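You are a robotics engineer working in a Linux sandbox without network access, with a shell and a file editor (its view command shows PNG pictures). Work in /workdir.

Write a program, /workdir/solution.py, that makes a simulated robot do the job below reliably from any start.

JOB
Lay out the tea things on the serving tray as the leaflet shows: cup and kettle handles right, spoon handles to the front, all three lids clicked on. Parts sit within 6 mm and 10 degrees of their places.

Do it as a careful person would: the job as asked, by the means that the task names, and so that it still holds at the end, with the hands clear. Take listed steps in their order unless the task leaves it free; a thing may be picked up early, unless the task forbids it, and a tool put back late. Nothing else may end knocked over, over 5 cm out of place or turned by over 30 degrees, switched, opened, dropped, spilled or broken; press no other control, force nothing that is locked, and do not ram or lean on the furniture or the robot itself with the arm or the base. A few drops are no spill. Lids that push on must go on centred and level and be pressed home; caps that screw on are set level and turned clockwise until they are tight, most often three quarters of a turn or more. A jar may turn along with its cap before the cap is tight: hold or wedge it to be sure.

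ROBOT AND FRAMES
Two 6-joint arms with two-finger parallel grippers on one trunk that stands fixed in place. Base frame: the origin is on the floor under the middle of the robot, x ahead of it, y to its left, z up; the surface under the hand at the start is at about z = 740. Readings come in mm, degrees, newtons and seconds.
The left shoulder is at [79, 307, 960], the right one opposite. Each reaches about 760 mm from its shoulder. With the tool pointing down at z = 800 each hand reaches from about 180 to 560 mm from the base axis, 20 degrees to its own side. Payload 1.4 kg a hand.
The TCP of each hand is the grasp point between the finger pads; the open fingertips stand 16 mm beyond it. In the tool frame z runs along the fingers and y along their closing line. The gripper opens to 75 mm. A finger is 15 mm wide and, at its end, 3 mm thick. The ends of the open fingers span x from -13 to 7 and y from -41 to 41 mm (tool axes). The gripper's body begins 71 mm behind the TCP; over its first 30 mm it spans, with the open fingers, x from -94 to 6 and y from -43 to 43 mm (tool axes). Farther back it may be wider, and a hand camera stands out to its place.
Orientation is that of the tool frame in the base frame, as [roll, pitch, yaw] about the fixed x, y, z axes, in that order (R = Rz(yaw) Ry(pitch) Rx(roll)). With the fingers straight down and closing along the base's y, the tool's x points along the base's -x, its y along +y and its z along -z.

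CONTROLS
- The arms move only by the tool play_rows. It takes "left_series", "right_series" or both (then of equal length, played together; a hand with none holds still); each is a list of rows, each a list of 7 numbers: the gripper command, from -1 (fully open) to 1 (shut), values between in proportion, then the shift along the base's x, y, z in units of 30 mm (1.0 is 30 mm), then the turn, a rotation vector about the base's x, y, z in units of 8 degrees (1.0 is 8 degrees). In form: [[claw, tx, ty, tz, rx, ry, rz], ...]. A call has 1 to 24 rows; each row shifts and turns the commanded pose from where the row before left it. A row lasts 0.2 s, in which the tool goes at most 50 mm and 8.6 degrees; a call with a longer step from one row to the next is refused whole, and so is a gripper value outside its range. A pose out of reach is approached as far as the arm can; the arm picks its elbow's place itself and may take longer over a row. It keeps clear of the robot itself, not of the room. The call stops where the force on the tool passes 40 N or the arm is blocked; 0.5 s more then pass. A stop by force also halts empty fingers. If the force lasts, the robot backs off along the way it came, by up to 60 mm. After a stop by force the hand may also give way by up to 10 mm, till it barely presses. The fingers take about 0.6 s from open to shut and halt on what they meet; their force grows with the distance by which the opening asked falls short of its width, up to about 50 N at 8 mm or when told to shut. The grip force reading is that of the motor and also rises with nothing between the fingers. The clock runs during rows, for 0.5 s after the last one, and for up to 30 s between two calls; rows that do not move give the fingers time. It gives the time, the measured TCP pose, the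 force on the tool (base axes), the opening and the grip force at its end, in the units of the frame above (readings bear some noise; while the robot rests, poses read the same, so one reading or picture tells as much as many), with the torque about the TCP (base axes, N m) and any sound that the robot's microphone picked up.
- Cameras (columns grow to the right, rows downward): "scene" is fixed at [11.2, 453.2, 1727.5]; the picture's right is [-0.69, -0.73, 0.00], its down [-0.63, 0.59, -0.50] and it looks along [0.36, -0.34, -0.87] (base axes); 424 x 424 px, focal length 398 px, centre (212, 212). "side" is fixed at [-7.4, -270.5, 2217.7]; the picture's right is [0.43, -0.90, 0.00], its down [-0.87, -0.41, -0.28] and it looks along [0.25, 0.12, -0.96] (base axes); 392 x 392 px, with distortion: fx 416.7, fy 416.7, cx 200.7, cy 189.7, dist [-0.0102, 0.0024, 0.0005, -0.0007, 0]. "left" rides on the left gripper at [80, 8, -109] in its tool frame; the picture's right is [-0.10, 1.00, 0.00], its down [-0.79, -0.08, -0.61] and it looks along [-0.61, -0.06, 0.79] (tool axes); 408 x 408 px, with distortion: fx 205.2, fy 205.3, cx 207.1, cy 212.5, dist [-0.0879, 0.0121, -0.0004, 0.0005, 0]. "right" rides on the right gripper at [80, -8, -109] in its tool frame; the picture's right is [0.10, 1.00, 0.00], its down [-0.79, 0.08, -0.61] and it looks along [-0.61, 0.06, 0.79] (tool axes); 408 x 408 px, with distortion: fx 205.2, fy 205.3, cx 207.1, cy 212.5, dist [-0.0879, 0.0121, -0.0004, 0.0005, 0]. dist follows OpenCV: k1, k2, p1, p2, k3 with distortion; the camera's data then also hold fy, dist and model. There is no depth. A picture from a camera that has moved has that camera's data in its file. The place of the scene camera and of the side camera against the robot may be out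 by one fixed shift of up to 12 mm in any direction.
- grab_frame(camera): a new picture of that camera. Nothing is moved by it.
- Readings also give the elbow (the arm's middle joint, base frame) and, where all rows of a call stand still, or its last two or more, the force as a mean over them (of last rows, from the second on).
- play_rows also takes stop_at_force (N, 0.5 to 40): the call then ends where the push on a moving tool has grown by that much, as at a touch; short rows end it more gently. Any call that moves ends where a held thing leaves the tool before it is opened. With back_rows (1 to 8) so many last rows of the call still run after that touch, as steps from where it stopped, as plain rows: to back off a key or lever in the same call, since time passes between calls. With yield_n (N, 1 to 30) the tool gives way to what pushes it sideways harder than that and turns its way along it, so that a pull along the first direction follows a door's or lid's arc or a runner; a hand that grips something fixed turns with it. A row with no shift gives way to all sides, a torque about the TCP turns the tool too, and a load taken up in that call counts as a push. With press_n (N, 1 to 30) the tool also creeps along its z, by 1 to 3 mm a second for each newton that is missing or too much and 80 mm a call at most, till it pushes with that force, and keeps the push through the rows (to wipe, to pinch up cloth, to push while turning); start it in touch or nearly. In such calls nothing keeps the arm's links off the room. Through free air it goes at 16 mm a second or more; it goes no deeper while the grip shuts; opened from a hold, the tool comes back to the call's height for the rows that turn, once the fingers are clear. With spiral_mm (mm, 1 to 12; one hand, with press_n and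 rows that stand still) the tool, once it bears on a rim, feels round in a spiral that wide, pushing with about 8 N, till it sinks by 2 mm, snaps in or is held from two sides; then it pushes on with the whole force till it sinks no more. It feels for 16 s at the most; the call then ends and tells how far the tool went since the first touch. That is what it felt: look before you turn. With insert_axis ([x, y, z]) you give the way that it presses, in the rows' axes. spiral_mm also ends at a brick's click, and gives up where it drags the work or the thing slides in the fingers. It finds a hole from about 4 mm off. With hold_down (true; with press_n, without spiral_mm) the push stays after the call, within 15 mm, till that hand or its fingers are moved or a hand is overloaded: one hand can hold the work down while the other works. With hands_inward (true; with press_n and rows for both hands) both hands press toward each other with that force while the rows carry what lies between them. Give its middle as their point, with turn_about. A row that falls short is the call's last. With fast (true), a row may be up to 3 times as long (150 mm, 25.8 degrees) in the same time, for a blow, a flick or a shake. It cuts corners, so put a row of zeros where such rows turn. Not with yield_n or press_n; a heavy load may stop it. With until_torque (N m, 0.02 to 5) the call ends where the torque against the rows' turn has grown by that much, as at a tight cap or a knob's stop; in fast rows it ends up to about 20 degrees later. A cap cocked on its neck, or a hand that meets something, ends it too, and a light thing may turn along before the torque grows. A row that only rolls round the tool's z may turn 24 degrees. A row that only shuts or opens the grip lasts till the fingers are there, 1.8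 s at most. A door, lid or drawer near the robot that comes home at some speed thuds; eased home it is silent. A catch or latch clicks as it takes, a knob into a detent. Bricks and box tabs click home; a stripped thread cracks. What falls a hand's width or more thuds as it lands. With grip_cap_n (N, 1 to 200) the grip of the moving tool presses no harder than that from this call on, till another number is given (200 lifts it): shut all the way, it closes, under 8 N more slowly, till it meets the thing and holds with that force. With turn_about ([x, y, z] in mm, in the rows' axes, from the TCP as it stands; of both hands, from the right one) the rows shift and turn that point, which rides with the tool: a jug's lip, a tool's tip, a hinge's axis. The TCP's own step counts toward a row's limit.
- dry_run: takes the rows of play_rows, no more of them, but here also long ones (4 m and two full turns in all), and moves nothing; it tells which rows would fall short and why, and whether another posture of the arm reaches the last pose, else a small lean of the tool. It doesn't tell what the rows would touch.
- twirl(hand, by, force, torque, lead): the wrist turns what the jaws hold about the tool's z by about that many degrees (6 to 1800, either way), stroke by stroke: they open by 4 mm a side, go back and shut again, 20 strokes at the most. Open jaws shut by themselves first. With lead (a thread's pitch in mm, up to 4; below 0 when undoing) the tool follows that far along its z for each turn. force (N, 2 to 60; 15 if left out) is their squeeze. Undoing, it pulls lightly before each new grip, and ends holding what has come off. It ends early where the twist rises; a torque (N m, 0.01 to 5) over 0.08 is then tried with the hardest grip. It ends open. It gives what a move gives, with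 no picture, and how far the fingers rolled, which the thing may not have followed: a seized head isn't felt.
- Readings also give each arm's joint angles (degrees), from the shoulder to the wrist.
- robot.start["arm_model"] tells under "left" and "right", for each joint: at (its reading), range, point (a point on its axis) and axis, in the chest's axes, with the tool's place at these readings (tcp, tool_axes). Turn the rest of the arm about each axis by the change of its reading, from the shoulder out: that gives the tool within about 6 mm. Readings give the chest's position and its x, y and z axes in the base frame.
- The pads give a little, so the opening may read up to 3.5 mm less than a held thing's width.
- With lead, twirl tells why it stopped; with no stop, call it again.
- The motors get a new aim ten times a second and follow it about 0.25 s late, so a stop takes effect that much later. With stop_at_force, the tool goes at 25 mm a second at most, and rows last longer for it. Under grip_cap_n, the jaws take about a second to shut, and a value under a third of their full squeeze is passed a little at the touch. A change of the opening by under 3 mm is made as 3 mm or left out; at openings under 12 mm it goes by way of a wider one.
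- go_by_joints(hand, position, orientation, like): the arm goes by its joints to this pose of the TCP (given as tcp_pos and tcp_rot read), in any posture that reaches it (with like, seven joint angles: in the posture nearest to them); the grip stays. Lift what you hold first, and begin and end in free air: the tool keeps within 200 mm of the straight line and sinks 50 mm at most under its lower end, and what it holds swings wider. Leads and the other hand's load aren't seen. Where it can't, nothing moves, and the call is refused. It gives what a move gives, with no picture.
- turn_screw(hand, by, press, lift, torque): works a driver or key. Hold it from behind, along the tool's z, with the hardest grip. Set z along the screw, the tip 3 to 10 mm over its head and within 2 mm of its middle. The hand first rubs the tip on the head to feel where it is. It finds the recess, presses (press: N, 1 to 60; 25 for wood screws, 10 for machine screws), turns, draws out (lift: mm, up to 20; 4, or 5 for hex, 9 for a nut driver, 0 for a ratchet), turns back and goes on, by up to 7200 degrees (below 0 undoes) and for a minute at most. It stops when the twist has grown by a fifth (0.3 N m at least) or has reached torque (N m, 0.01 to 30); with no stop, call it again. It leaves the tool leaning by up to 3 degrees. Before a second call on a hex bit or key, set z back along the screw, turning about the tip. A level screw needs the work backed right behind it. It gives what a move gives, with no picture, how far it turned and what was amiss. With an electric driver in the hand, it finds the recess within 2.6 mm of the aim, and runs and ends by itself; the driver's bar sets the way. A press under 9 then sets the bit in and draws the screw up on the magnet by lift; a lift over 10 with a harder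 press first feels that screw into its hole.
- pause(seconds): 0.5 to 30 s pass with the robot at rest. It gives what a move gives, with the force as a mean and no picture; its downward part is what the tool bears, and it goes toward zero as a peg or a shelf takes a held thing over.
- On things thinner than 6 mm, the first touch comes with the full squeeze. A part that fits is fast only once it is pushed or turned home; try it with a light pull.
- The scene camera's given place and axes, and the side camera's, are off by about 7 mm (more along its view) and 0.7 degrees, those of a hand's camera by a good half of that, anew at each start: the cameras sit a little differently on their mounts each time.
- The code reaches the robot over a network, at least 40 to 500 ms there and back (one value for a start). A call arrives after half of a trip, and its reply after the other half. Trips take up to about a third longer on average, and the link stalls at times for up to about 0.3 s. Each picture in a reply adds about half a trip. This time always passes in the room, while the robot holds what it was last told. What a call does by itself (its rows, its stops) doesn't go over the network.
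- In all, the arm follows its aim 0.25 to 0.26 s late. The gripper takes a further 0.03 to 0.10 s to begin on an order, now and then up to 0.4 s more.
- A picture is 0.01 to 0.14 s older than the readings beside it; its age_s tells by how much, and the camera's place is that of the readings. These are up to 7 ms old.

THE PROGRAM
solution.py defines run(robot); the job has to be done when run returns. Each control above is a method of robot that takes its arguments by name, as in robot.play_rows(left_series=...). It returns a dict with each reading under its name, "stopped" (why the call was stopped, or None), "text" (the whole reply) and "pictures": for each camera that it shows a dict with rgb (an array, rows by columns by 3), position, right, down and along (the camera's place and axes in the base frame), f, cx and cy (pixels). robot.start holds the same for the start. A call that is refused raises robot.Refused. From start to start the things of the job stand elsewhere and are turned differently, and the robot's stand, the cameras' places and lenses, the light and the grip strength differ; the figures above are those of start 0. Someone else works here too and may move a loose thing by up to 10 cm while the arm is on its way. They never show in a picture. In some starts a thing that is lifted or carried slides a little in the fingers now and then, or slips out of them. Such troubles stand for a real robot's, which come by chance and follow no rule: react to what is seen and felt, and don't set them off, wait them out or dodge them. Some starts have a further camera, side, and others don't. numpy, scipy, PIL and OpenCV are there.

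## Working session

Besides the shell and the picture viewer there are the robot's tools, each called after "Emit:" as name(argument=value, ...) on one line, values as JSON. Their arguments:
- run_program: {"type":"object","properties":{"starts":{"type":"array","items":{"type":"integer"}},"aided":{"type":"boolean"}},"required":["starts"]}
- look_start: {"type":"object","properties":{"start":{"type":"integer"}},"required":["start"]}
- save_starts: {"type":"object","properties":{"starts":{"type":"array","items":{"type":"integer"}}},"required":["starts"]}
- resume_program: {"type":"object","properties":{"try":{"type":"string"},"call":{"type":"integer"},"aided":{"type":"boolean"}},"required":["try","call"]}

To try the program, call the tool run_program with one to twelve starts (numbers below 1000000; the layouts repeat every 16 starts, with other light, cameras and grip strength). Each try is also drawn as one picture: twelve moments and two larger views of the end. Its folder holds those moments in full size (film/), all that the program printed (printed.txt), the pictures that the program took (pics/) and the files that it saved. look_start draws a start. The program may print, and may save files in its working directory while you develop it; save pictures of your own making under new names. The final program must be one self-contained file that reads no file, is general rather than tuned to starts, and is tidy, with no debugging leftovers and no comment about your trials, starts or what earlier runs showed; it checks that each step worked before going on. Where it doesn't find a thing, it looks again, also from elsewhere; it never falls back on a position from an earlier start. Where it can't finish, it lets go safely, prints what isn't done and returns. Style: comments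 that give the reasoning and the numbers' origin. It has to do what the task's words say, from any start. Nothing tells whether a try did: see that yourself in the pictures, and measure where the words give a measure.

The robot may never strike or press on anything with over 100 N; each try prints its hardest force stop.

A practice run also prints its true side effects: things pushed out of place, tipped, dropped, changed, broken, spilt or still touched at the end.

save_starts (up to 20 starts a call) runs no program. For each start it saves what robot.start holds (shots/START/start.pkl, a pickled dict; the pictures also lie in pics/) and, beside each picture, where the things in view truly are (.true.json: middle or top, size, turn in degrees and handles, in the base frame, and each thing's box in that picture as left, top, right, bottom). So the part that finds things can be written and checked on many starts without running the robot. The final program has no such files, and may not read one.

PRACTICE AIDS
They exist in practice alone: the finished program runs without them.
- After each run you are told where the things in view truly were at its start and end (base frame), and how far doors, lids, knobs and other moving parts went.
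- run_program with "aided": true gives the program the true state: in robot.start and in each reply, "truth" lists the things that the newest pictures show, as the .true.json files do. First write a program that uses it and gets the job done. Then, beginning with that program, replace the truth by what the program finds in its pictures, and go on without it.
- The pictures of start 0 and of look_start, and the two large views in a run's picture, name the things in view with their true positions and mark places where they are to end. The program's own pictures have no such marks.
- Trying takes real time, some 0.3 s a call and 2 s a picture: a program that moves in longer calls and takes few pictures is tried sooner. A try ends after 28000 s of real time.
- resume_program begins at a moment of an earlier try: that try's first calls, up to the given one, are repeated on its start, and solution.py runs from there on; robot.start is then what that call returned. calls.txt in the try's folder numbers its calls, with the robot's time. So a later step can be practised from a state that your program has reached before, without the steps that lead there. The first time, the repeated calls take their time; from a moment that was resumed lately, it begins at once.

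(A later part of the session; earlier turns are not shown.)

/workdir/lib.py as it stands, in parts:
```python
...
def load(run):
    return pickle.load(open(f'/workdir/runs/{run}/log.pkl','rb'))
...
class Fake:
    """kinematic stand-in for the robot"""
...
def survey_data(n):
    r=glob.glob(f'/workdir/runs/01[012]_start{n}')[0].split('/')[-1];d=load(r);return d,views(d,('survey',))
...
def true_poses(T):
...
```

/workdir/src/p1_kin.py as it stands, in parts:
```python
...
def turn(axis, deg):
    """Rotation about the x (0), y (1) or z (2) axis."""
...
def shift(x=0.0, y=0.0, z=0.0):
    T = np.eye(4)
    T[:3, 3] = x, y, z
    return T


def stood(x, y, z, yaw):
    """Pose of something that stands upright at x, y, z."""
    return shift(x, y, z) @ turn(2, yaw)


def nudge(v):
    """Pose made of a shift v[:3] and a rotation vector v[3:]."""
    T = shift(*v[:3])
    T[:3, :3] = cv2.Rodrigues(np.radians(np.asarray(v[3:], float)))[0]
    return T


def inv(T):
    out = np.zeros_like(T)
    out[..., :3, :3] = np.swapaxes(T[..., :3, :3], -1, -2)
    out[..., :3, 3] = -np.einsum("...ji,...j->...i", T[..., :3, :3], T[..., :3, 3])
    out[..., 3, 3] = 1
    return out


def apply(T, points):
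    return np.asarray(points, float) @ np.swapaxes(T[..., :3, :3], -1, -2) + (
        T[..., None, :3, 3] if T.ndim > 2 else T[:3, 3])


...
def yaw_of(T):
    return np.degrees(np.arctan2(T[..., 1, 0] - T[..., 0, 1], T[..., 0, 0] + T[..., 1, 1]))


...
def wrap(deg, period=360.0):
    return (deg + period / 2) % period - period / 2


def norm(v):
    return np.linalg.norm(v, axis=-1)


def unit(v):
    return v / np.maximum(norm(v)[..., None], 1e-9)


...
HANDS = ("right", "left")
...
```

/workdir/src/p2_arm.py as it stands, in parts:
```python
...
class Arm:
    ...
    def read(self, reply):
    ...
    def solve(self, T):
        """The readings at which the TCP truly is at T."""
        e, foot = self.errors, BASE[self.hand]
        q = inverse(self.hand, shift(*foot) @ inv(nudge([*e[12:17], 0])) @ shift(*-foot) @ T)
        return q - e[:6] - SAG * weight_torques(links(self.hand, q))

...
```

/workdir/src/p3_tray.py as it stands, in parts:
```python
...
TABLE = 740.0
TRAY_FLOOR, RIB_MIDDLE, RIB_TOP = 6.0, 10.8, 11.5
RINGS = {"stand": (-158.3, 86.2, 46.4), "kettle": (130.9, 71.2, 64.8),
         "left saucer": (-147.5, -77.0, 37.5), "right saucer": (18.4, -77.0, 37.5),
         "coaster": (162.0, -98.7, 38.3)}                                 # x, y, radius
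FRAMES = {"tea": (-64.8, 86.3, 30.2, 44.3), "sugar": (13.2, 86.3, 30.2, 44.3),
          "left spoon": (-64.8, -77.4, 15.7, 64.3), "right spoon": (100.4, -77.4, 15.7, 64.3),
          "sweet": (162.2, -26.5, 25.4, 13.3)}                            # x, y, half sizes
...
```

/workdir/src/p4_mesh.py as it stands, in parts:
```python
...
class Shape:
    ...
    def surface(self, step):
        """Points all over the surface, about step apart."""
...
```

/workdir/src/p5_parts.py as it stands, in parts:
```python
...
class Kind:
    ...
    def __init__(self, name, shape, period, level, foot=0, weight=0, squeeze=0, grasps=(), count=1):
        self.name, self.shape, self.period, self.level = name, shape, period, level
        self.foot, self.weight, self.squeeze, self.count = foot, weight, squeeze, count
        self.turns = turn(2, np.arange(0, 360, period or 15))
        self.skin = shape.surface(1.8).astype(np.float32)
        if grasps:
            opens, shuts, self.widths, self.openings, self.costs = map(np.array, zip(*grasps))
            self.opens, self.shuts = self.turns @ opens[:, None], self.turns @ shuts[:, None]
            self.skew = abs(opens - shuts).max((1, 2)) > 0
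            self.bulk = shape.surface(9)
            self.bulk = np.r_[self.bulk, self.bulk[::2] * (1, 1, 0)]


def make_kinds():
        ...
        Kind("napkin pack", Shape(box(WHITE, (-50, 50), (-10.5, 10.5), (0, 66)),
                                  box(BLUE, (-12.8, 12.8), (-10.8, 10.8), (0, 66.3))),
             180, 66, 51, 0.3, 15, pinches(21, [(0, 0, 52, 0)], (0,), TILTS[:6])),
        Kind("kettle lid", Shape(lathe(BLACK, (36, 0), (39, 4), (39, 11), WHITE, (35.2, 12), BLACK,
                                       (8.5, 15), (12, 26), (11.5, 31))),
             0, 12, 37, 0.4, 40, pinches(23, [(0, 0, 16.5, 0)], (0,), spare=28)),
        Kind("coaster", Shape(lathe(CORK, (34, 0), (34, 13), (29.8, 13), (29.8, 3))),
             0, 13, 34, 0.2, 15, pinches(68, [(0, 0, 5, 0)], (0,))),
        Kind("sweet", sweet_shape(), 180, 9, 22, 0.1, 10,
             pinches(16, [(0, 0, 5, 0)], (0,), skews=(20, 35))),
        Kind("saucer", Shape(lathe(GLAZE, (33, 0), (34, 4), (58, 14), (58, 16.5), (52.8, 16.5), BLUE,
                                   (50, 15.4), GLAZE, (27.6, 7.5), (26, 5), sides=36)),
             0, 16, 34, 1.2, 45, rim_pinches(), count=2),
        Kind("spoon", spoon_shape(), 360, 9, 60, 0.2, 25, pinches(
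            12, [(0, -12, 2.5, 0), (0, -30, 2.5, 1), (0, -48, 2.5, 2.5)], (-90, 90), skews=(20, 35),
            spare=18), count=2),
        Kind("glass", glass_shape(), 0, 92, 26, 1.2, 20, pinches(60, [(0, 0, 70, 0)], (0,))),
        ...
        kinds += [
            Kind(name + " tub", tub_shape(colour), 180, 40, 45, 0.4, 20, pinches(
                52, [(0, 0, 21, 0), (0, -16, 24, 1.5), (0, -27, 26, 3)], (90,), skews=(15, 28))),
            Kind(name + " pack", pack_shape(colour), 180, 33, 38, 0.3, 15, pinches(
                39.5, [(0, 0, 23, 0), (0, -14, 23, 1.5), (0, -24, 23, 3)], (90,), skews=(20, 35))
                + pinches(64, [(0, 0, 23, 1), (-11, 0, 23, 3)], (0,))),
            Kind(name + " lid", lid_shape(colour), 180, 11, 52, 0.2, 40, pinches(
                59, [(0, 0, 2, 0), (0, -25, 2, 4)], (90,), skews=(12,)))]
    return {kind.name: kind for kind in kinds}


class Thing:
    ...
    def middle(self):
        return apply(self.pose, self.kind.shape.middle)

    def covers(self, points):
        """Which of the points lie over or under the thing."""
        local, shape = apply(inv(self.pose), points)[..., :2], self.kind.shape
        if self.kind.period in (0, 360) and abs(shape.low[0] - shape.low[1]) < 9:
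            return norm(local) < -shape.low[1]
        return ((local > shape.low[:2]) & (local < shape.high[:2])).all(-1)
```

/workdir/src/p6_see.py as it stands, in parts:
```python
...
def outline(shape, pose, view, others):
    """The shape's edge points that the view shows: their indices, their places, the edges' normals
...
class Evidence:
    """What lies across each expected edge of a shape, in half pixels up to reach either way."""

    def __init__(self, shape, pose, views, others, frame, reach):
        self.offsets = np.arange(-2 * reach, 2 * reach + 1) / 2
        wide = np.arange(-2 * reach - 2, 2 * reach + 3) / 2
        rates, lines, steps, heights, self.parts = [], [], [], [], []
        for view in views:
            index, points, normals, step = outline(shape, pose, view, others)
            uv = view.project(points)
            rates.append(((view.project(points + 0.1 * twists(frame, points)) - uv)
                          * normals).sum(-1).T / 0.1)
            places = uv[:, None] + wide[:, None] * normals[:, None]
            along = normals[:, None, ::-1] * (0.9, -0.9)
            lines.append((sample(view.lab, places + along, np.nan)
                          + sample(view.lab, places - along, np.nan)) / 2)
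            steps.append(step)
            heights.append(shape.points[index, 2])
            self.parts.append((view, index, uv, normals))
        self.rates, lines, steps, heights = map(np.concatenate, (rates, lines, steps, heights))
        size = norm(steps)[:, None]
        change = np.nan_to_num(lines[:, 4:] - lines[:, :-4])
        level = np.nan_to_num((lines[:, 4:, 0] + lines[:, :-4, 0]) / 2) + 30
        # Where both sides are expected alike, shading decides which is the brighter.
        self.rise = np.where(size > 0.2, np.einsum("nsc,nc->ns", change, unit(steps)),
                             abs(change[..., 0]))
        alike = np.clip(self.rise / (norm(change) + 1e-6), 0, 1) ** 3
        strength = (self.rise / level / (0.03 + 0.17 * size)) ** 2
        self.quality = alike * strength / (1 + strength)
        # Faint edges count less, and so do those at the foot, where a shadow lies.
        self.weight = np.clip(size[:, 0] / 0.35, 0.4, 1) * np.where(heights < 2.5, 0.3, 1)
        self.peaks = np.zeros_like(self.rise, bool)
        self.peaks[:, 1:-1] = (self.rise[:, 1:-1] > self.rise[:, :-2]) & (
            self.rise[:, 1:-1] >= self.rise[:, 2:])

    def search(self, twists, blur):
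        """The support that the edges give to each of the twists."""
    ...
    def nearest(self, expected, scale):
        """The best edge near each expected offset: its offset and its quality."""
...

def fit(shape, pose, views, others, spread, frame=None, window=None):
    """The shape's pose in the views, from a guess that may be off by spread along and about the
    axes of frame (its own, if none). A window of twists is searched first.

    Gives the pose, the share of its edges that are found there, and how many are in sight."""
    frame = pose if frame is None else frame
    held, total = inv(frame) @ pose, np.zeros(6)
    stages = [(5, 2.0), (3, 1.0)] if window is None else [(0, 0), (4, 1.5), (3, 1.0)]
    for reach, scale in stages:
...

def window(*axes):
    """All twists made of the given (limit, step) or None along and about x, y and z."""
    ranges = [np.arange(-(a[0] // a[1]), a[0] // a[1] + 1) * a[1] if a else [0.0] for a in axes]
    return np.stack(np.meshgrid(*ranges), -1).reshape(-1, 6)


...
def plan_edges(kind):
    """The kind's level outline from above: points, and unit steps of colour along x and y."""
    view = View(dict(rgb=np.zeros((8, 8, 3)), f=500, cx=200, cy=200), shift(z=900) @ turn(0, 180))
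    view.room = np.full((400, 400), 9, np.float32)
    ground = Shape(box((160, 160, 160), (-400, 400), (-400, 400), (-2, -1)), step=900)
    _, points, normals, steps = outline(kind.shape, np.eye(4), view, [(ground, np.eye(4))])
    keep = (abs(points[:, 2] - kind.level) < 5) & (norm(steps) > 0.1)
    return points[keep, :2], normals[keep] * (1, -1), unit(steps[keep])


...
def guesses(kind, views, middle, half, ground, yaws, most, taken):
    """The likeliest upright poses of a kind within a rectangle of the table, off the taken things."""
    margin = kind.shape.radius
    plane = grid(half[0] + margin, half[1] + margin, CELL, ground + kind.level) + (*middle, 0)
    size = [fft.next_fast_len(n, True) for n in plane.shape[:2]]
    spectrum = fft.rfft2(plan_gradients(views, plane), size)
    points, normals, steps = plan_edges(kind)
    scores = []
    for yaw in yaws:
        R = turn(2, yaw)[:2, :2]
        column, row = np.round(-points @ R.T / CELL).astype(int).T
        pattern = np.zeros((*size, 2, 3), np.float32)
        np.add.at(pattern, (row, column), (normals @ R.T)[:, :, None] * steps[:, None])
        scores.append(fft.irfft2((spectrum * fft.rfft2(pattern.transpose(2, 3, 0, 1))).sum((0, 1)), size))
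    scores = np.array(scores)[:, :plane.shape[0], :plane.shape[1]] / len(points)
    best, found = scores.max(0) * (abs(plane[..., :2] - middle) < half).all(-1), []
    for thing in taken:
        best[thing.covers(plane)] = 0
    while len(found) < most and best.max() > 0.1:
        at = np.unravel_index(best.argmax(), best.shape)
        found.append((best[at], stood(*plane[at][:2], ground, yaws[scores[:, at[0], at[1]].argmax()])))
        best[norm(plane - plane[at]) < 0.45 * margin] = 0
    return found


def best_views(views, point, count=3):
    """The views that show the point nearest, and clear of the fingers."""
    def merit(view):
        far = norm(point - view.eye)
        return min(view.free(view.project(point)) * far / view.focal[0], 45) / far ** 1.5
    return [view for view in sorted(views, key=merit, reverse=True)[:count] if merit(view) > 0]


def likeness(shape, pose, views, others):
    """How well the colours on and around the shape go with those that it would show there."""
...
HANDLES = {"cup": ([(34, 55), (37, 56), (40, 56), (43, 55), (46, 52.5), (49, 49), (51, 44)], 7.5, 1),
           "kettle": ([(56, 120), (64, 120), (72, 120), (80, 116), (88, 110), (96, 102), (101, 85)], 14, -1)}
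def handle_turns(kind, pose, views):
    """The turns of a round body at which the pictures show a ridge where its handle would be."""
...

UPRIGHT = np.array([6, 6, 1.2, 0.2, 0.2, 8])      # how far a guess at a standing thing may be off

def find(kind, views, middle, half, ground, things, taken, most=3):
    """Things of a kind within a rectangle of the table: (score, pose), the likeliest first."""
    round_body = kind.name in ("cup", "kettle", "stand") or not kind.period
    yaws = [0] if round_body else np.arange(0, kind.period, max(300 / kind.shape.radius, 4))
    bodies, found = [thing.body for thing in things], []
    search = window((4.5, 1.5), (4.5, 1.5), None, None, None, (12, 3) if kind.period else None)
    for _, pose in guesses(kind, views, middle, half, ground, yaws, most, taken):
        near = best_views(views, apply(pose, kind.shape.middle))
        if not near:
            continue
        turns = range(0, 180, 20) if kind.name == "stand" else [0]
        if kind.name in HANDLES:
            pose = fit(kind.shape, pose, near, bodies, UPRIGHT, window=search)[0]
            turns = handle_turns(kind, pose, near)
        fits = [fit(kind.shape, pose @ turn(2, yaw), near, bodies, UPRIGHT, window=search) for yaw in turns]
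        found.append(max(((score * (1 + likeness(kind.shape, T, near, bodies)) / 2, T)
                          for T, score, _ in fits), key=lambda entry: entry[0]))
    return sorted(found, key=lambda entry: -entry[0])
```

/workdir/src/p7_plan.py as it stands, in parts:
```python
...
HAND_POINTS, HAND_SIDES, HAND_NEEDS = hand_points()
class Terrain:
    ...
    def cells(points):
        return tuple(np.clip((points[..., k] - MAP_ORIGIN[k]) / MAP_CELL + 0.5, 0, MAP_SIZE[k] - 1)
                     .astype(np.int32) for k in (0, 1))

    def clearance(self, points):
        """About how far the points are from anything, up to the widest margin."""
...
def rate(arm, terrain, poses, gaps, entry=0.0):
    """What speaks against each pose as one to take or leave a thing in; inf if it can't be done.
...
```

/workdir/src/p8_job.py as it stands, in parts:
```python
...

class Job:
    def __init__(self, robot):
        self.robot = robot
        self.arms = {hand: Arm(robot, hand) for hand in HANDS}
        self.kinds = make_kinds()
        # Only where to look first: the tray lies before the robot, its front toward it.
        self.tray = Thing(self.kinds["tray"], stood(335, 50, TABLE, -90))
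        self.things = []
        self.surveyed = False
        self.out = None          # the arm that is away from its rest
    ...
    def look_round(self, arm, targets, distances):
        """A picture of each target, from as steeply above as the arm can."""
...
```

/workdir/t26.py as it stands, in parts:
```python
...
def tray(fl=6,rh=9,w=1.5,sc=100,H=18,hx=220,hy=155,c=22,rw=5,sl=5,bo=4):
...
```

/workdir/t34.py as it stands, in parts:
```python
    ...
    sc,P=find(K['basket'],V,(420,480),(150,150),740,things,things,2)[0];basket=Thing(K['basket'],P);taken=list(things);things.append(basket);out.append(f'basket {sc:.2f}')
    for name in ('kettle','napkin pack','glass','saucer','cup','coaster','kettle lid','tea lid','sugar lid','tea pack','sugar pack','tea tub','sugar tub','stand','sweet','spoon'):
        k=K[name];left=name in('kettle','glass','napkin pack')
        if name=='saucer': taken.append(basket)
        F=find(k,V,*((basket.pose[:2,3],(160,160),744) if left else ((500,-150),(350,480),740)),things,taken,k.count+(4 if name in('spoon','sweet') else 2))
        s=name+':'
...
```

View /workdir/v/a.png

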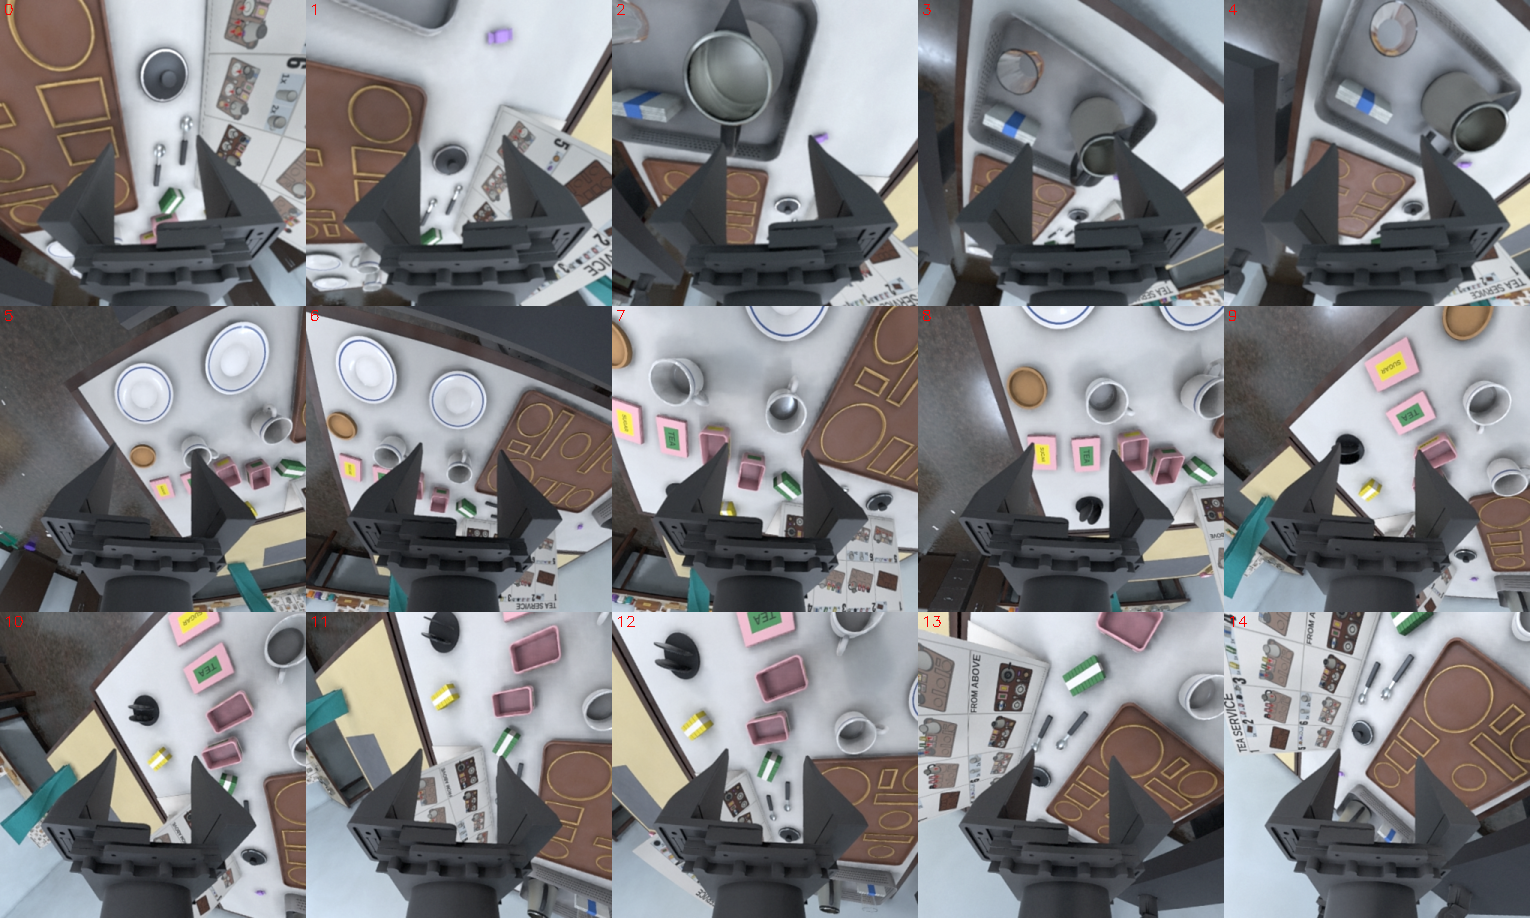

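```bash
cd /workdir && python3 - <<'E'
s=open('src/p6_see.py').read()
# Evidence and fit over several bodies
s=s.replace('''    """What lies across each expected edge of a shape, in half pixels up to reach either way."""

    def __init__(self, shape, pose, views, others, frame, reach):''','''    """What lies across each expected edge of some bodies, in half pixels up to reach either way."""

    def __init__(self, bodies, views, others, frame, reach):''')
s=s.replace('''        rates, lines, steps, heights, self.parts = [], [], [], [], []
        for view in views:
            index, points, normals, step = outline(shape, pose, view, others)
''','''        rates, lines, steps, trust = [], [], [], []
        for view, (k, (shape, pose)) in itertools.product(views, enumerate(bodies)):
            index, points, normals, step = outline(shape, pose, view, bodies[:k] + bodies[k + 1:] + others)
''')
s=s.replace('''            heights.append(shape.points[index, 2])
            self.parts.append((view, index, uv, normals))
        self.rates, lines, steps, heights = map(np.concatenate, (rates, lines, steps, heights))
''','''            # Edges at the foot, where a shadow lies, count less; so do those far from the frame.
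            trust.append(np.where(shape.points[index, 2] < 2.5, 0.3, 1)
                         / (1 + (norm(points - frame[:3, 3]) / 150) ** 2))
        self.rates, lines, steps, trust = map(np.concatenate, (rates, lines, steps, trust))
''')
s=s.replace('''        # Faint edges count less, and so do those at the foot, where a shadow lies.
        self.weight = np.clip(size[:, 0] / 0.35, 0.4, 1) * np.where(heights < 2.5, 0.3, 1)
''','''        self.weight = np.clip(size[:, 0] / 0.35, 0.4, 1) * trust
''')
i=s.index('def fit(');j=s.index('def window(')
s=s[:i]+'''def fit(bodies, views, others, spread, frame=None, window=None):
    """Fit (shape, pose)s as one to the views, from a guess that may be off by spread along and about
    the axes of frame (the first's own, if none). A window of twists is searched first.

    Gives the first's pose, the share of the edges that are found, and how many are in sight."""
    frame = bodies[0][1] if frame is None else frame
    held, total = [inv(frame) @ pose for _, pose in bodies], np.zeros(6)
    stages = [(5, 2.0), (3, 1.0)] if window is None else [(0, 0), (4, 1.5), (3, 1.0)]
    for reach, scale in stages:
        if not reach:
            pixel = min(norm(view.eye - frame[:3, 3]) / view.focal[0] for view in views)
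            span = norm(window[:, :3]).max() + np.radians(norm(window[:, 3:]).max()) * bodies[0][0].radius
        seen = Evidence([(shape, frame @ T) for (shape, _), T in zip(bodies, held)], views, others, frame,
                        reach or int(min(span / pixel, 30)) + 3)
        if len(seen.weight) < 12:
            return frame @ held[0], 0.0, 0
        x = np.zeros(6)
        if not reach:
            x = window[(seen.search(window, 1.2) * (1 - 0.01 * norm(window / spread) ** 2)).argmax()]
        for _ in range(3 if reach else 0):
            offsets, quality = seen.nearest(seen.rates @ x, scale)
            # Errors run alike along an edge, so a point counts as if it were 1.5 pixels off.
            w = seen.weight * quality / (1 + ((offsets - seen.rates @ x) / scale * 1.5) ** 2) / 1.5 ** 2
            prior = 1 / np.square(spread)
            x = np.linalg.solve((seen.rates.T * w) @ seen.rates + np.diag(prior),
                                (seen.rates.T * w) @ offsets - prior * total)
        frame, total = frame @ nudge(x), total + x
    found = quality * np.exp(-(offsets - seen.rates @ x) ** 2 / 2 / 1.2 ** 2)
    return frame @ held[0], found @ seen.weight / seen.weight.sum(), seen.weight.sum()


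'''+s[j:]
s=s.replace('fit(kind.shape, pose, near, bodies','fit([(kind.shape, pose)], near, bodies').replace('fit(kind.shape, pose @ turn(2, yaw), near, bodies, UPRIGHT, window=search) for yaw in turns]','fit([(kind.shape, pose @ turn(2, yaw))], near, bodies, UPRIGHT, window=search)\n                for yaw in turns]')
# balance directions in the plan pattern
s=s.replace('''    """The kind's level outline from above: points, and unit steps of colour along x and y."""''','''    """The kind's level outline from above: points, normals and steps of colour.

    Short sides count as much as long ones, lest any long line pass for a slim thing."""''')
s=s.replace('''    return points[keep, :2], normals[keep] * (1, -1), unit(steps[keep])
''','''    points, normals, steps = points[keep, :2], normals[keep] * (1, -1), steps[keep]
    weight = np.minimum(norm(steps), 0.5)
    weight = weight / (np.square(normals @ normals.T) @ weight)
    return points, normals, unit(steps) * (weight / weight.sum())[:, None]
''')
s=s.replace(":plane.shape[1]] / len(points)",":plane.shape[1]]")
s=s.replace('''        found.append(max(((score * (1 + likeness(kind.shape, T, near, bodies)) / 2, T)
                          for T, score, _ in fits), key=lambda entry: entry[0]))
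    return sorted(found, key=lambda entry: -entry[0])
''','''        found += [(score * (1 + likeness(kind.shape, T, near, bodies)) / 2, T) for T, score, _ in fits]
    best = []
    for score, pose in sorted(found, key=lambda entry: -entry[0]):
        if all(norm(pose[:2, 3] - other[:2, 3]) > 28 for _, other in best):
            best.append((score, pose))
    return best
''')
open('src/p6_see.py','w').write(s)
s=open('t34.py').read()
s=s.replace("((500,-150),(350,480),740)","((500,0),(360,680),740)").replace("(4 if name","(8 if name")
open('t34.py','w').write(s)
E
(OMP_NUM_THREADS=1 python3 t34.py 0 1 2 3 4 5 6 7 > v/o1.txt & OMP_NUM_THREADS=1 python3 t34.py 8 9 10 11 12 13 14 15 > v/o2.txt; wait); cat v/o1.txt v/o2.txt | sed 's/napkin pack/nap/; s/kettle lid/klid/; s/sugar /s/g; s/tea /t/g; s/0\././g'
```

```text
0 10s basket .29|kettle: .44 .11|nap: .70 .14|glass: .52 .10|saucer: .46 .40 .07|cup: .43 .43 .17|coaster: .41 .08|klid: .62 .13|tlid: .42 .16|slid: .51|tpack: .64 .10|spack: .65|ttub: .30 .26|stub: .28 .05|stand: .72 .10|sweet: .49|spoon: .57 .56 .42
1 11s basket .27|kettle: .46 .11|nap: .71 .15|glass: .55 .08|saucer: .52 .49 .08|cup: .56 .55 .19|coaster: .63 .12|klid: .66 .20|tlid: .52 .14|slid: .50|tpack: .74 .09|spack: .66|ttub: .46 .32|stub: .35|stand: .70 .16|sweet: .39 .04|spoon: .59 .58 .39
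2 11s basket .30|kettle: .43 .06|nap: .70 .10|glass: .48 .11|saucer: .46 .46 .10|cup: .48 .42 .22|coaster: .55 .10|klid: .64 .23|tlid: .49 .15|slid: .56|tpack: .66|spack: .67|ttub: .36 .29|stub: .29 .09|stand: .69 .13|sweet: .36 .05|spoon: .55 .55 .37
3 11s basket .30|kettle: .52 .07|nap: .71 .06|glass: .67 .15|saucer: .45 .41 .06|cup: .56 .51 .22|coaster: .65 .14|klid: .69 .28|tlid: .59 .20|slid: .61|tpack: .47 .09|spack: .65|ttub: .38 .37|stub: .46|stand: .70 .15|sweet: .39 .05|spoon: .62 .54 .36
4 11s basket .33|kettle: .39 .08|nap: .67 .16|glass: .53 .14|saucer: .39 .38 .05|cup: .50 .49 .11|coaster: .38 .09|klid: .59 .13|tlid: .48 .14|slid: .51|tpack: .73|spack: .64|ttub: .36 .28|stub: .34 .10|stand: .73 .15|sweet: .38 .05|spoon: .53 .51 .45
5 11s basket .20|kettle: .43 .08|nap: .70 .06|glass: .65 .09|saucer: .48 .38 .07|cup: .43 .38 .19|coaster: .59 .08|klid: .60 .24|tlid: .41 .10|slid: .42|tpack: .66|spack: .65|ttub: .34 .30|stub: .35 .10|stand: .65 .12|sweet: .44|spoon: .53 .50 .34
6 11s basket .27|kettle: .42 .06|nap: .70 .05|glass: .37 .12|saucer: .46 .44 .10|cup: .48 .45 .19|coaster: .59 .10|klid: .68 .26|tlid: .45 .13|slid: .50|tpack: .66 .11|spack: .60|ttub: .33 .27|stub: .30 .10|stand: .76 .14|sweet: .38 .07|spoon: .50 .50 .42
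7 11s basket .30|kettle: .52 .08|nap: .70 .10|glass: .59 .08|saucer: .51 .50 .10|cup: .45 .43 .21|coaster: .51 .07|klid: .68 .22|tlid: .44 .13|slid: .49|tpack: .63|spack: .65|ttub: .32 .23|stub: .31 .12|stand: .72 .15|sweet: .47 .05|spoon: .56 .55 .38
8 11s basket .30|kettle: .48 .07|nap: .70 .14|glass: .55 .09|saucer: .46 .31 .06|cup: .47 .40 .19|coaster: .61 .09|klid: .64 .11|tlid: .50 .15|slid: .53|tpack: .65 .08|spack: .66|ttub: .39 .33|stub: .36|stand: .70 .16|sweet: .38 .08|spoon: .53 .50 .34
9 11s basket .29|kettle: .43 .06|nap: .66 .17|glass: .44 .10|saucer: .51 .48 .06|cup: .47 .42 .21|coaster: .45 .16|klid: .59 .24|tlid: .49 .15|slid: .52|tpack: .70|spack: .67|ttub: .31 .27|stub: .32|stand: .67 .14|sweet: .48|spoon: .57 .54 .37
10 11s basket .27|kettle: .54 .05|nap: .67 .17|glass: .28 .09|saucer: .52 .44 .04|cup: .53 .52 .28|coaster: .49 .11|klid: .64 .29|tlid: .43 .17|slid: .56|tpack: .65|spack: .66|ttub: .34 .24|stub: .33 .10|stand: .72 .13|sweet: .33 .08|spoon: .59 .51 .38
11 12s basket .27|kettle: .45 .05|nap: .73 .14|glass: .58 .08|saucer: .56 .48 .06|cup: .43 .41 .18|coaster: .63 .11|klid: .65 .21|tlid: .51 .17|slid: .57|tpack: .66|spack: .67|ttub: .50 .34|stub: .36|stand: .74 .18|sweet: .37 .07|spoon: .60 .59 .37
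12 12s basket .31|kettle: .60 .09|nap: .68 .19|glass: .61 .08|saucer: .47 .44 .04|cup: .54 .46 .25|coaster: .52 .10|klid: .72 .20|tlid: .44 .16|slid: .47|tpack: .70 .12|spack: .64|ttub: .31(!!101,-11) .29|stub: .27(!!87,9) .05|stand: .71 .10|sweet: .30 .09|spoon: .60 .54 .39
13 12s basket .34|kettle: .44 .08|nap: .66 .19|glass: .59 .21|saucer: .47 .41 .07|cup: .50 .41 .18|coaster: .61 .10|klid: .70 .16|tlid: .44 .16|slid: .55|tpack: .67|spack: .69 .20|ttub: .40 .36|stub: .39 .06|stand: .70 .14|sweet: .47|spoon: .54 .52 .35
14 11s basket .29|kettle: .48 .05|nap: .68 .07|glass: .53 .19|saucer: .49 .45 .06|cup: .56 .50 .22|coaster: .65 .12|klid: .60 .30|tlid: .51 .18|slid: .60|tpack: .76|spack: .70|ttub: .35 .32|stub: .31 .09|stand: .76 .14|sweet: .39 .06|spoon: .58 .56 .40
15 11s basket .30|kettle: .46 .10|nap: .71 .09|glass: .61 .12|saucer: .44 .43 .05|cup: .52 .38 .23|coaster: .56 .11|klid: .64 .13|tlid: .46 .18|slid: .59|tpack: .68 .07|spack: .63|ttub: .36 .30|stub: .31 .08|stand: .75 .23|sweet: .39 .00|spoon: .55 .52 .40
```

```bash
cd /workdir && cat > t37.py <<'E'
from lib import *
K=make_kinds()
for n in map(int,sys.argv[1:]):
    d,V=survey_data(n);TP=true_poses(d['truth']);T=[Thing(K[a],P) for a,P in pickle.load(open(f'v/things{n}.pkl','rb'))];o=f'{n} '
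    for name in('tea tub','sugar tub'):
        t=min(T,key=lambda t:norm(t.pose[:2,3]-TP[name][0][:2,3]));B=[o.body for o in T if o is not t];W=best_views(V,t.middle,4)
        o+=f"{name} {100*(likeness(K['tea tub'].shape,t.pose,W,B)-likeness(K['sugar tub'].shape,t.pose,W,B)):.1f} "
    R=[t for t in T if t.kind.name!='spoon'];B=[t.body for t in R]
    for sc,P in find(K['spoon'],V,(500,0),(360,680),740,R,R,8)[:4]:
        o+=f' {sc:.2f}/{likeness(K["spoon"].shape,P,best_views(V,P[:3,3]),B):.2f}'
    print(o)
E
(OMP_NUM_THREADS=1 python3 t37.py 0 1 2 3 4 5 6 7 > v/o1.txt & OMP_NUM_THREADS=1 python3 t37.py 8 9 10 11 12 13 14 15 > v/o2.txt; wait); cat v/o1.txt v/o2.txt
```

```text
0 tea tub 3.7 sugar tub -4.0  0.57/0.87 0.56/0.85 0.42/0.85 0.39/0.85
1 tea tub 8.6 sugar tub -6.1  0.59/0.85 0.58/0.87 0.39/0.84 0.36/0.36
2 tea tub 3.2 sugar tub -3.0  0.55/0.84 0.55/0.86 0.37/0.81 0.36/0.83
3 tea tub 2.9 sugar tub -6.2  0.62/0.88 0.54/0.80 0.36/0.83 0.34/0.80
4 tea tub 5.2 sugar tub -6.9  0.53/0.84 0.51/0.83 0.45/0.88 0.34/0.36
5 tea tub 4.6 sugar tub -6.3  0.53/0.86 0.50/0.84 0.34/0.84 0.31/0.85
6 tea tub 6.0 sugar tub -6.6  0.50/0.85 0.50/0.85 0.42/0.82 0.35/0.82
7 tea tub 5.2 sugar tub -11.5  0.56/0.85 0.55/0.85 0.38/0.85 0.36/0.83
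8 tea tub 7.8 sugar tub -4.3  0.53/0.86 0.50/0.81 0.34/0.84 0.33/0.84
9 tea tub 5.7 sugar tub -3.7  0.57/0.84 0.54/0.86 0.37/0.81 0.36/0.82
10 tea tub 3.5 sugar tub -9.6  0.59/0.87 0.51/0.84 0.38/0.84 0.34/0.82
11 tea tub 11.3 sugar tub -5.0  0.60/0.89 0.59/0.82 0.37/0.81 0.36/0.87
12 tea tub 2.1 sugar tub -4.4  0.60/0.83 0.54/0.85 0.39/0.81 0.34/0.83
13 tea tub 7.1 sugar tub -5.3  0.54/0.82 0.52/0.82 0.35/0.35 0.33/0.83
14 tea tub 5.3 sugar tub -5.0  0.58/0.86 0.56/0.85 0.40/0.84 0.39/0.84
15 tea tub 5.1 sugar tub -4.2  0.55/0.88 0.52/0.84 0.40/0.86 0.35/0.82
```

```bash
cd /workdir && cat > t38.py <<'E'
from lib import *
K=make_kinds();Z={};
for n in range(16):
    d,V=survey_data(n);T=[Thing(K[a],P) for a,P in pickle.load(open(f'v/things{n}.pkl','rb'))];o=f'{n:2d} '
    for t in T[3:]:
        B=[x.body for x in T if x is not t];W=best_views(V,t.middle,4)
        P,s,c=fit([t.body],W,B,np.array([6,6,6,.2,.2,8]))
        g=744 if t.kind.name in('kettle','glass','napkin pack') else 740
        o+=f'{P[2,3]-g:5.1f}';Z.setdefault(t.kind.name,[]).append(P[2,3]-g)
    print(o)
print({k:(round(np.median(v),1),round(np.std(v),1)) for k,v in Z.items()}.__repr__().replace('np.float64',''))
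E
OMP_NUM_THREADS=1 python3 t38.py
```

```text
 0   1.4 -0.1  1.5 -0.7 -0.2 -0.4 -0.0 -3.1  0.8  1.2  0.5  2.5 -0.1 -1.3 -0.7  0.6 -0.7 -0.2 -1.4
 1  -0.2 -1.0 -0.6 -1.5  0.2 -0.7 -1.5  0.8  0.6  2.0  1.3  0.9  1.6  1.4 -1.4  0.6 -2.5 -0.9  0.7
 2  -0.1  0.0  0.2 -2.3 -2.6 -0.3 -1.5 -0.9 -1.8 -0.8 -0.7 -1.0  2.4 -2.5 -3.7  2.7  0.4 -1.3 -1.0
 3   1.0  0.0  0.9  0.7 -0.5 -0.0  1.5  0.5  0.2  2.3  0.7  3.4  0.8  1.6  0.6 -0.3  0.4  0.1  0.2
 4   1.2  1.1  1.3  1.0 -0.2 -0.9  0.3  1.8  0.2  4.5  2.0  1.7  1.1 -1.2  0.2  1.6  0.5 -4.0 -4.0
 5  -1.1 -0.9  0.9 -0.1  0.4  0.1  0.0 -1.2 -2.3  0.6  0.4  0.3  1.0 -0.0 -1.2 -1.8 -0.5 -2.3 -3.5
 6   0.7  1.8  2.3 -3.2 -1.1  0.2 -0.9  0.7 -4.0  0.3  0.5 -2.2 -0.4 -2.5 -1.3 -0.2 -3.0 -2.2 -1.7
 7  -0.2 -0.2  0.2 -0.7  0.1  1.5  1.3  0.5  0.8  2.9  2.6  0.9 -0.8  0.8  1.1  2.0 -1.2  0.5  0.4
 8   0.0 -0.8 -1.1  0.3 -6.0 -0.1  0.4  0.6  1.8 -0.1  2.2  2.7  0.4  0.7 -2.6 -0.8  1.2 -0.5 -0.5
 9   1.4 -0.0  0.9 -3.1 -2.7 -0.7 -0.5 -1.0  1.2 -0.3 -0.6 -2.6  2.6 -0.9 -2.0 -0.5 -0.5 -1.4 -1.3
10   0.3 -0.2  0.3 -0.4  1.1 -0.1  0.8  0.0 -3.6  2.9 -0.0  1.0  3.2 -2.0 -1.3  2.3 -0.9 -1.0 -0.3
11   0.9 -0.4  0.4  0.1  0.8  0.4  0.4  1.1  0.1  2.0  3.7  0.5  0.5  1.2  0.4  3.7 -0.8  1.6 -0.9
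12   0.5 -0.2  1.2 -2.3  0.1 -0.8 -0.2 -0.7 -1.0 -0.0  0.7  3.7  0.3 -2.2 -2.6  1.6 -1.2 -2.3 -1.5
13   0.7  1.1  0.5 -3.5 -0.2 -2.9 -1.0 -0.2 -1.2  0.2 -0.2 -1.8 -1.5 -3.7 -0.8 -1.0 -3.0 -3.5 -3.2
14   0.8 -0.3  1.3 -0.1 -1.0  0.3 -0.2 -0.0  2.6  0.4  0.8 -0.8  0.8  1.1  1.0 -0.7 -0.4  1.3  1.3
15  -1.8 -1.2 -0.6 -1.4 -0.1  0.1 -1.5 -0.4 -0.2 -0.4  0.4 -0.4 -0.3  0.8 -2.4 -1.5 -0.3 -0.6 -0.6
{'kettle': ((0.6), (0.9)), 'napkin pack': ((-0.2), (0.8)), 'glass': ((0.7), (0.9)), 'saucer': ((-0.3), (1.6)), 'cup': ((-0.1), (0.9)), 'coaster': ((0.0), (1.1)), 'kettle lid': ((0.2), (1.8)), 'tea lid': ((0.5), (1.4)), 'sugar lid': ((0.6), (1.2)), 'tea pack': ((0.7), (1.9)), 'sugar pack': ((0.7), (1.2)), 'tea tub': ((-0.4), (1.6)), 'sugar tub': ((-1.2), (1.4)), 'stand': ((0.2), (1.6)), 'sweet': ((-0.6), (1.2)), 'spoon': ((-0.9), (1.5))}
```

```bash
cd /workdir && python3 - <<'E'
s=open('src/p6_see.py').read()
i=s.index('UPRIGHT = ')
s=s[:i]+'''UPRIGHT = np.array([6, 6, 0.6, 0.2, 0.2, 8])      # how far a guess at a standing thing may be off


def around(kind, reach=4.5):
    """The window in which a standing thing is looked for near a guess."""
    return window((reach, 1.5), (reach, 1.5), None, None, None, (12, 3) if kind.period else None)


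def find(kind, views, middle, half, ground, things, taken):
    """Things of a kind within a rectangle of the table: (score, thing), the likeliest first.

    ground tells the height that a thing stands at; the taken things leave no room for it."""
    round_body = kind.name in ("cup", "kettle", "stand") or not kind.period
    yaws = [0] if round_body else np.arange(0, kind.period, max(300 / kind.shape.radius, 4))
    bodies, found = [thing.body for thing in things], []
    most = 10 if kind.name in ("spoon", "sweet") else 4
    for _, pose in guesses(kind, views, middle, half, ground(middle), yaws, most, taken):
        pose[2, 3] = ground(pose[:2, 3])
        near = best_views(views, apply(pose, kind.shape.middle))
        if not near:
            continue
        turns = range(0, 180, 20) if kind.name == "stand" else [0]
        if kind.name in HANDLES:
            pose = fit([(kind.shape, pose)], near, bodies, UPRIGHT, window=around(kind))[0]
            turns = handle_turns(kind, pose, near)
        for yaw in turns:
            T, score, _ = fit([(kind.shape, pose @ turn(2, yaw))], near, bodies, UPRIGHT,
                              window=around(kind))
            alike = likeness(kind.shape, T, near, bodies)
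            # The two tubs, packs and lids differ in their colour alone.
            if not kind.twin or alike > likeness(kind.twin.shape, T, near, bodies):
                found.append((score * (1 + alike) / 2, Thing(kind, T)))
    best = []
    for score, thing in sorted(found, key=lambda entry: -entry[0]):
        points = apply(thing.pose, kind.skin[::40])
        if all(other.covers(points).mean() < 0.15 for _, other in best):
            best.append((score, thing))
    return best
'''
open('src/p6_see.py','w').write(s)

s=open('src/p5_parts.py').read()
s=s.replace('''        self.skin = shape.surface(1.8).astype(np.float32)
''','''        self.skin = shape.surface(1.8).astype(np.float32)
        self.twin = None
        self.entry = 22.0 if name == "saucer" else 0.0      # how far the fingers slide in sideways
''')
s=s.replace('''    return {kind.name: kind for kind in kinds}
''','''    for tea, sugar in zip(kinds[-6:-3], kinds[-3:]):
        tea.twin, sugar.twin = sugar, tea
    return {kind.name: kind for kind in kinds}
''')
s=s.replace('22, 0.1, 10,','22, 0.1, 6,')
open('src/p5_parts.py','w').write(s)

s=open('src/p8_job.py').read()
s=s.replace('''class Job:
''','''# The leaflet's steps 2 to 6, in its order. For each place: what goes there, what that rests on, the
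# height of its foot on that, and the height of the edge that it has to be lowered past.
PLAN = {
    "stand": ("stand", "tray", TRAY_FLOOR, RIB_TOP),
    "tea": ("tea tub", "tray", TRAY_FLOOR, RIB_TOP),
    "sugar": ("sugar tub", "tray", TRAY_FLOOR, RIB_TOP),
    "kettle": ("kettle", "tray", TRAY_FLOOR, RIB_TOP),
    "sugar pack": ("sugar pack", "sugar", 2.5, 40),
    "tea pack": ("tea pack", "tea", 2.5, 40),
    "napkins": ("napkin pack", "stand", 6.6, 56),
    "sugar lid": ("sugar lid", "sugar", 32.5, 40),
    "tea lid": ("tea lid", "tea", 32.5, 40),
    "kettle lid": ("kettle lid", "kettle", 125, 132),
    "left saucer": ("saucer", "tray", TRAY_FLOOR, RIB_TOP),
    "right saucer": ("saucer", "tray", TRAY_FLOOR, RIB_TOP),
    "coaster": ("coaster", "tray", TRAY_FLOOR, RIB_TOP),
    "sweet": ("sweet", "tray", TRAY_FLOOR, RIB_TOP),
    "left spoon": ("spoon", "tray", TRAY_FLOOR, RIB_TOP),
    "right spoon": ("spoon", "tray", TRAY_FLOOR, RIB_TOP),
    "glass": ("glass", "coaster", 3, 13),
    "left cup": ("cup", "left saucer", 5, 9),
    "right cup": ("cup", "right saucer", 5, 9),
}
# The plainest things first: each that is found rules out a spot for the rest.
SEARCH_ORDER = ("basket", "kettle", "napkin pack", "glass", "saucer", "cup", "coaster", "kettle lid",
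                "tea lid", "sugar lid", "tea pack", "sugar pack", "tea tub", "sugar tub", "stand",
                "sweet", "spoon")
# Where each arm looks round, from the tray's middle.
ROUNDS = {"left": [(230, 40), (230, 200), (150, 380), (40, 460), (-30, 380)],
          "right": [(-90, -520), (-90, -340), (60, -330), (60, -520), (220, -550), (350, -500),
                    (370, -320), (220, -350), (230, -150), (230, 0)]}
HOVER = 45.0             # the hand looks from this far above a grasp
RELEASE = 9.0            # the jaws open this much beyond a thing to let it go


class Move:
    """One carry: an arm, its grasp in the thing's frame, and the thing's turn at its aim."""

    def __init__(self, arm, kind, grasp, side, spin, stage):
        self.arm, self.spin, self.stage = arm, spin, stage
        self.open, self.shut = kind.opens[grasp, side], kind.shuts[grasp, side]
        self.width, self.opening = kind.widths[grasp], kind.openings[grasp]


class Job:
''')
s+='''
    def ground(self, xy):
        """The height of what a thing would stand on there."""
        for thing in self.things:
            if thing.kind.name in ("tray", "basket") and thing.covers(np.array([*xy, TABLE])):
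                return TABLE + (TRAY_FLOOR if thing is self.tray else 4)
        return TABLE

    def find_leaflet(self, views):
        """It stands square to the table, some 300 mm behind the tray's middle."""
        kind, (x, y) = self.kinds["leaflet"], self.tray.pose[:2, 3]
        near = best_views(views, np.array([x + 340, y, TABLE + 60]))
        fits = [fit([(kind.shape, stood(x + dx, y + dy, TABLE, -90))], near, [], (20, 20, 1, 0.2, 0.2, 2),
                    window=window((18, 3), (21, 3), None, None, None, (3, 1.5)))
                for dx in (285, 320) for dy in range(-90, 151, 30)]
        self.things.append(Thing(kind, max(fits, key=lambda entry: entry[1])[0]))

    def find_missing(self, views):
        for name in SEARCH_ORDER:
            kind = self.kinds[name]
            missing = kind.count - sum(thing.kind is kind for thing in self.things)
            if missing:
                taken = [thing for thing in self.things if thing.kind.name != "basket"]
                found = find(kind, views, (500, 0), (360, 700), self.ground, self.things, taken)
                self.things += [thing for score, thing in found[:missing] if score > 0.17]

    def survey(self):
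        views = []
        for hand in ("left", "right"):
            views += self.look_round(self.arms[hand], self.tray.pose[:2, 3] + ROUNDS[hand],
                                     (300, 350, 400, 460))
        self.find_leaflet(views)
        self.find_missing(views)
        self.surveyed = True

    # -- planning

    def at(self, place):
        return self.tray if place == "tray" else next(t for t in self.things if t.place == place)

    def goal(self, place):
        """The pose that the leaflet gives the thing of this place."""
        name, host, foot, _ = PLAN[place]
        if host == "tray":
            return self.tray.pose @ shift(*{**RINGS, **FRAMES}[place][:2], foot)
        T = self.at(host).pose @ shift(z=foot)
        return stood(*T[:3, 3], yaw_of(self.tray.pose)) if name == "cup" else T

    def stagings(self, kind, terrain):
        """Poses, well spread, in which a thing can stand for a while on bare table or tray."""
        right = min(t.pose[1, 3] for t in self.things)
        spots = np.array(list(itertools.product(range(230, 620, 12), np.arange(
            right + 20, self.tray.pose[1, 3] + 200, 12))))
        ground = np.array([self.ground(xy) for xy in spots])
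        points, poses = kind.shape.surface(12), []
        for yaw in np.arange(0, kind.period or 1, 30) + yaw_of(self.tray.pose):
            placed = np.c_[spots, ground][:, None] + apply(turn(2, yaw), points)
            near = terrain.near[terrain.cells(placed)]
            # The foot needs 5 mm of flat ground around it; more room is the better.
            clear = (near < np.maximum(ground[:, None] + 1, placed[..., 2] - 4)[..., None]).all(1)
            room = clear.sum(1) * clear[:, 2]
            while room.max() > 0:
                k = room.argmax()
                poses.append(stood(*spots[k], ground[k], yaw))
                room[norm(spots - spots[k]) < (110 if kind.period else 60)] = 0
        return poses

    def choose(self, thing, goal):
        """The first carry of the easiest way to the goal: directly, or with rests for a new grasp."""
        kind, terrain, arms = thing.kind, self.terrain(thing), list(self.arms.values())
        plain = ~kind.skew

        def costs(pose, grasps, gaps, some):
            table = np.full((2, *grasps.shape[:2]), np.inf)
            table[:, some] = [rate(arm, terrain, pose @ grasps[some], gaps[some, None], kind.entry)
                              for arm in arms]
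            return table + kind.costs[:, None] / 2

        def as_skew(table):
            # A skew grasp ends like the plain one that it is listed after.
            return table[:, np.maximum.accumulate(np.arange(len(plain)) * plain)]

        start = costs(thing.pose, kind.opens, kind.openings, np.ones_like(plain))
        start = np.where(kind.skew[:, None], start + kind.costs[:, None] / 2, start)
        ends = [as_skew(costs(goal, kind.shuts, kind.widths + RELEASE, plain))]
        stages, onward = [None], np.zeros(1)
        if (start.min(2) + ends[0].min(2)).min() > 6:
            stages += self.stagings(kind, terrain)
            ends += [as_skew(costs(pose, kind.opens, kind.openings, plain)) for pose in stages[1:]]
            least = np.array([table.min(2).ravel() for table in ends])
            hops = np.array([(row + least).min(1) for row in least]) + 3
            onward = hops[:, 0]
            onward[0] = 0
            onward = np.minimum(onward, (hops + onward).min(1))
        total = start.min(2) + np.array(ends).min(3) + onward[:, None, None]
        if not np.isfinite(total.min()):
            return None
        k, hand, grasp = np.unravel_index(total.argmin(), total.shape)
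        side = start[hand, grasp].argmin()
        move = Move(arms[hand], kind, grasp, side,
                    kind.turns[ends[k][hand, grasp].argmin()] @ inv(kind.turns[side]), stages[k])
        move.cost = total.min()
        return move
'''
open('src/p8_job.py','w').write(s)
E
cat >> lib.py <<'E'
def offline_job(n):
    d,V=survey_data(n);job=Job(Fake(n))
    for h in HANDS: job.arms[h].errors=d['errors'][h]
    job.tray.pose=d['tray'];job.things=[job.tray]
    return job,d,V
def describe(G):
    z=G[:3,2];return f"tilt {np.degrees(np.arccos(-z[2]))*(1 if G[2,0]<=0 else -1):.0f} at {np.round(G[:3,3]).astype(int).tolist()}"
E
cat > t39.py <<'E'
from lib import *
for n in map(int,sys.argv[1:]):
    job,d,V=offline_job(n);t=time.time();job.find_leaflet(V);job.find_missing(V);TP=true_poses(d['truth']);o=''
    for th in job.things:
        if th.kind.name in TP:
            Q=min(TP[th.kind.name],key=lambda Q:norm(th.pose[:2,3]-Q[:2,3]));e=norm(th.pose[:2,3]-Q[:2,3]);a=wrap(yaw_of(th.pose)-yaw_of(Q),th.kind.period) if th.kind.period else 0
            if e>20 or abs(a)>5: o+=f' {th.kind.name}(!!{e:.0f},{a:.0f})'
    print(n,len(job.things),f'{time.time()-t:.0f}s',o)
    pickle.dump([(t.kind.name,t.pose) for t in job.things],open(f'v/things{n}.pkl','wb'))
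E
(OMP_NUM_THREADS=1 python3 t39.py 0 1 2 3 4 5 6 7 > v/o1.txt & OMP_NUM_THREADS=1 python3 t39.py 8 9 10 11 12 13 14 15 > v/o2.txt; wait); cat v/o1.txt v/o2.txt
cat > t40.py <<'E'
from lib import *
# self clearance of grasps
K=make_kinds()
for name,k in K.items():
    if not hasattr(k,'opens') or name=='saucer' or name.startswith('sugar'): continue
    P=stood(500,0,740,0);T=Terrain([Thing(k,P)]);G=P@k.opens[:,0]
    pts=apply(G,HAND_POINTS)+HAND_SIDES[:,None]*(G[:,:3,1]*k.openings[:,None]/2)[:,None]
    sl=(T.clearance(pts)-HAND_NEEDS).min(1)
    T0=Terrain([]);s0=(T0.clearance(pts)-HAND_NEEDS).min(1)
    print(name,len(G),'table-bad',(s0<-.2).sum(),'self-bad',[(i,int(k.skew[i]),round(float(sl[i]),1),describe(k.opens[i,0])) for i in np.flatnonzero((sl<1.5)&(s0>sl+.1)&(s0>-.2))][:8])
E
python3 t40.py
```

```text
0 22 14s 
1 22 15s 
2 22 16s 
3 22 15s 
4 22 15s 
5 22 15s 
6 22 15s 
7 22 16s 
8 22 14s 
9 22 15s 
10 22 15s 
11 22 15s 
12 21 14s 
13 22 14s 
14 22 17s 
15 22 17s 
stand 87 table-bad 15 self-bad []
kettle 48 table-bad 0 self-bad [(np.int64(0), 0, -0.5, 'tilt -15 at [-19, -35, 137]'), (np.int64(4), 0, -0.5, 'tilt -15 at [-21, -34, 137]'), (np.int64(5), 0, -0.1, 'tilt 0 at [-23, -33, 134]'), (np.int64(8), 0, -0.5, 'tilt -15 at [1, -40, 137]'), (np.int64(12), 0, -0.5, 'tilt -15 at [-1, -40, 137]'), (np.int64(16), 0, -0.5, 'tilt -15 at [21, -34, 137]'), (np.int64(17), 0, -0.1, 'tilt 0 at [23, -33, 134]'), (np.int64(20), 0, -0.5, 'tilt -15 at [19, -35, 137]')]
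napkin pack 6 table-bad 0 self-bad []
kettle lid 9 table-bad 2 self-bad []
coaster 9 table-bad 2 self-bad []
sweet 29 table-bad 10 self-bad []
spoon 174 table-bad 90 self-bad []
glass 9 table-bad 0 self-bad []
cup 90 table-bad 0 self-bad [(np.int64(18), 0, 0.8, 'tilt -35 at [2, 1, 61]'), (np.int64(36), 0, 0.8, 'tilt -35 at [2, -1, 61]')]
tea tub 87 table-bad 15 self-bad [(np.int64(7), 1, -3.9, 'tilt 28 at [-3, -6, 38]'), (np.int64(8), 1, -3.9, 'tilt 28 at [3, -6, 38]'), (np.int64(12), 1, -1.1, 'tilt 38 at [-3, -6, 38]'), (np.int64(13), 1, -1.1, 'tilt 38 at [3, -6, 38]'), (np.int64(17), 1, -1.2, 'tilt 46 at [-4, -7, 37]'), (np.int64(18), 1, -1.2, 'tilt 46 at [4, -7, 37]'), (np.int64(20), 1, 0.4, 'tilt 52 at [-2, -8, 36]'), (np.int64(21), 1, 0.4, 'tilt 52 at [2, -8, 36]')]
tea pack 105 table-bad 17 self-bad []
tea lid 38 table-bad 18 self-bad []
```

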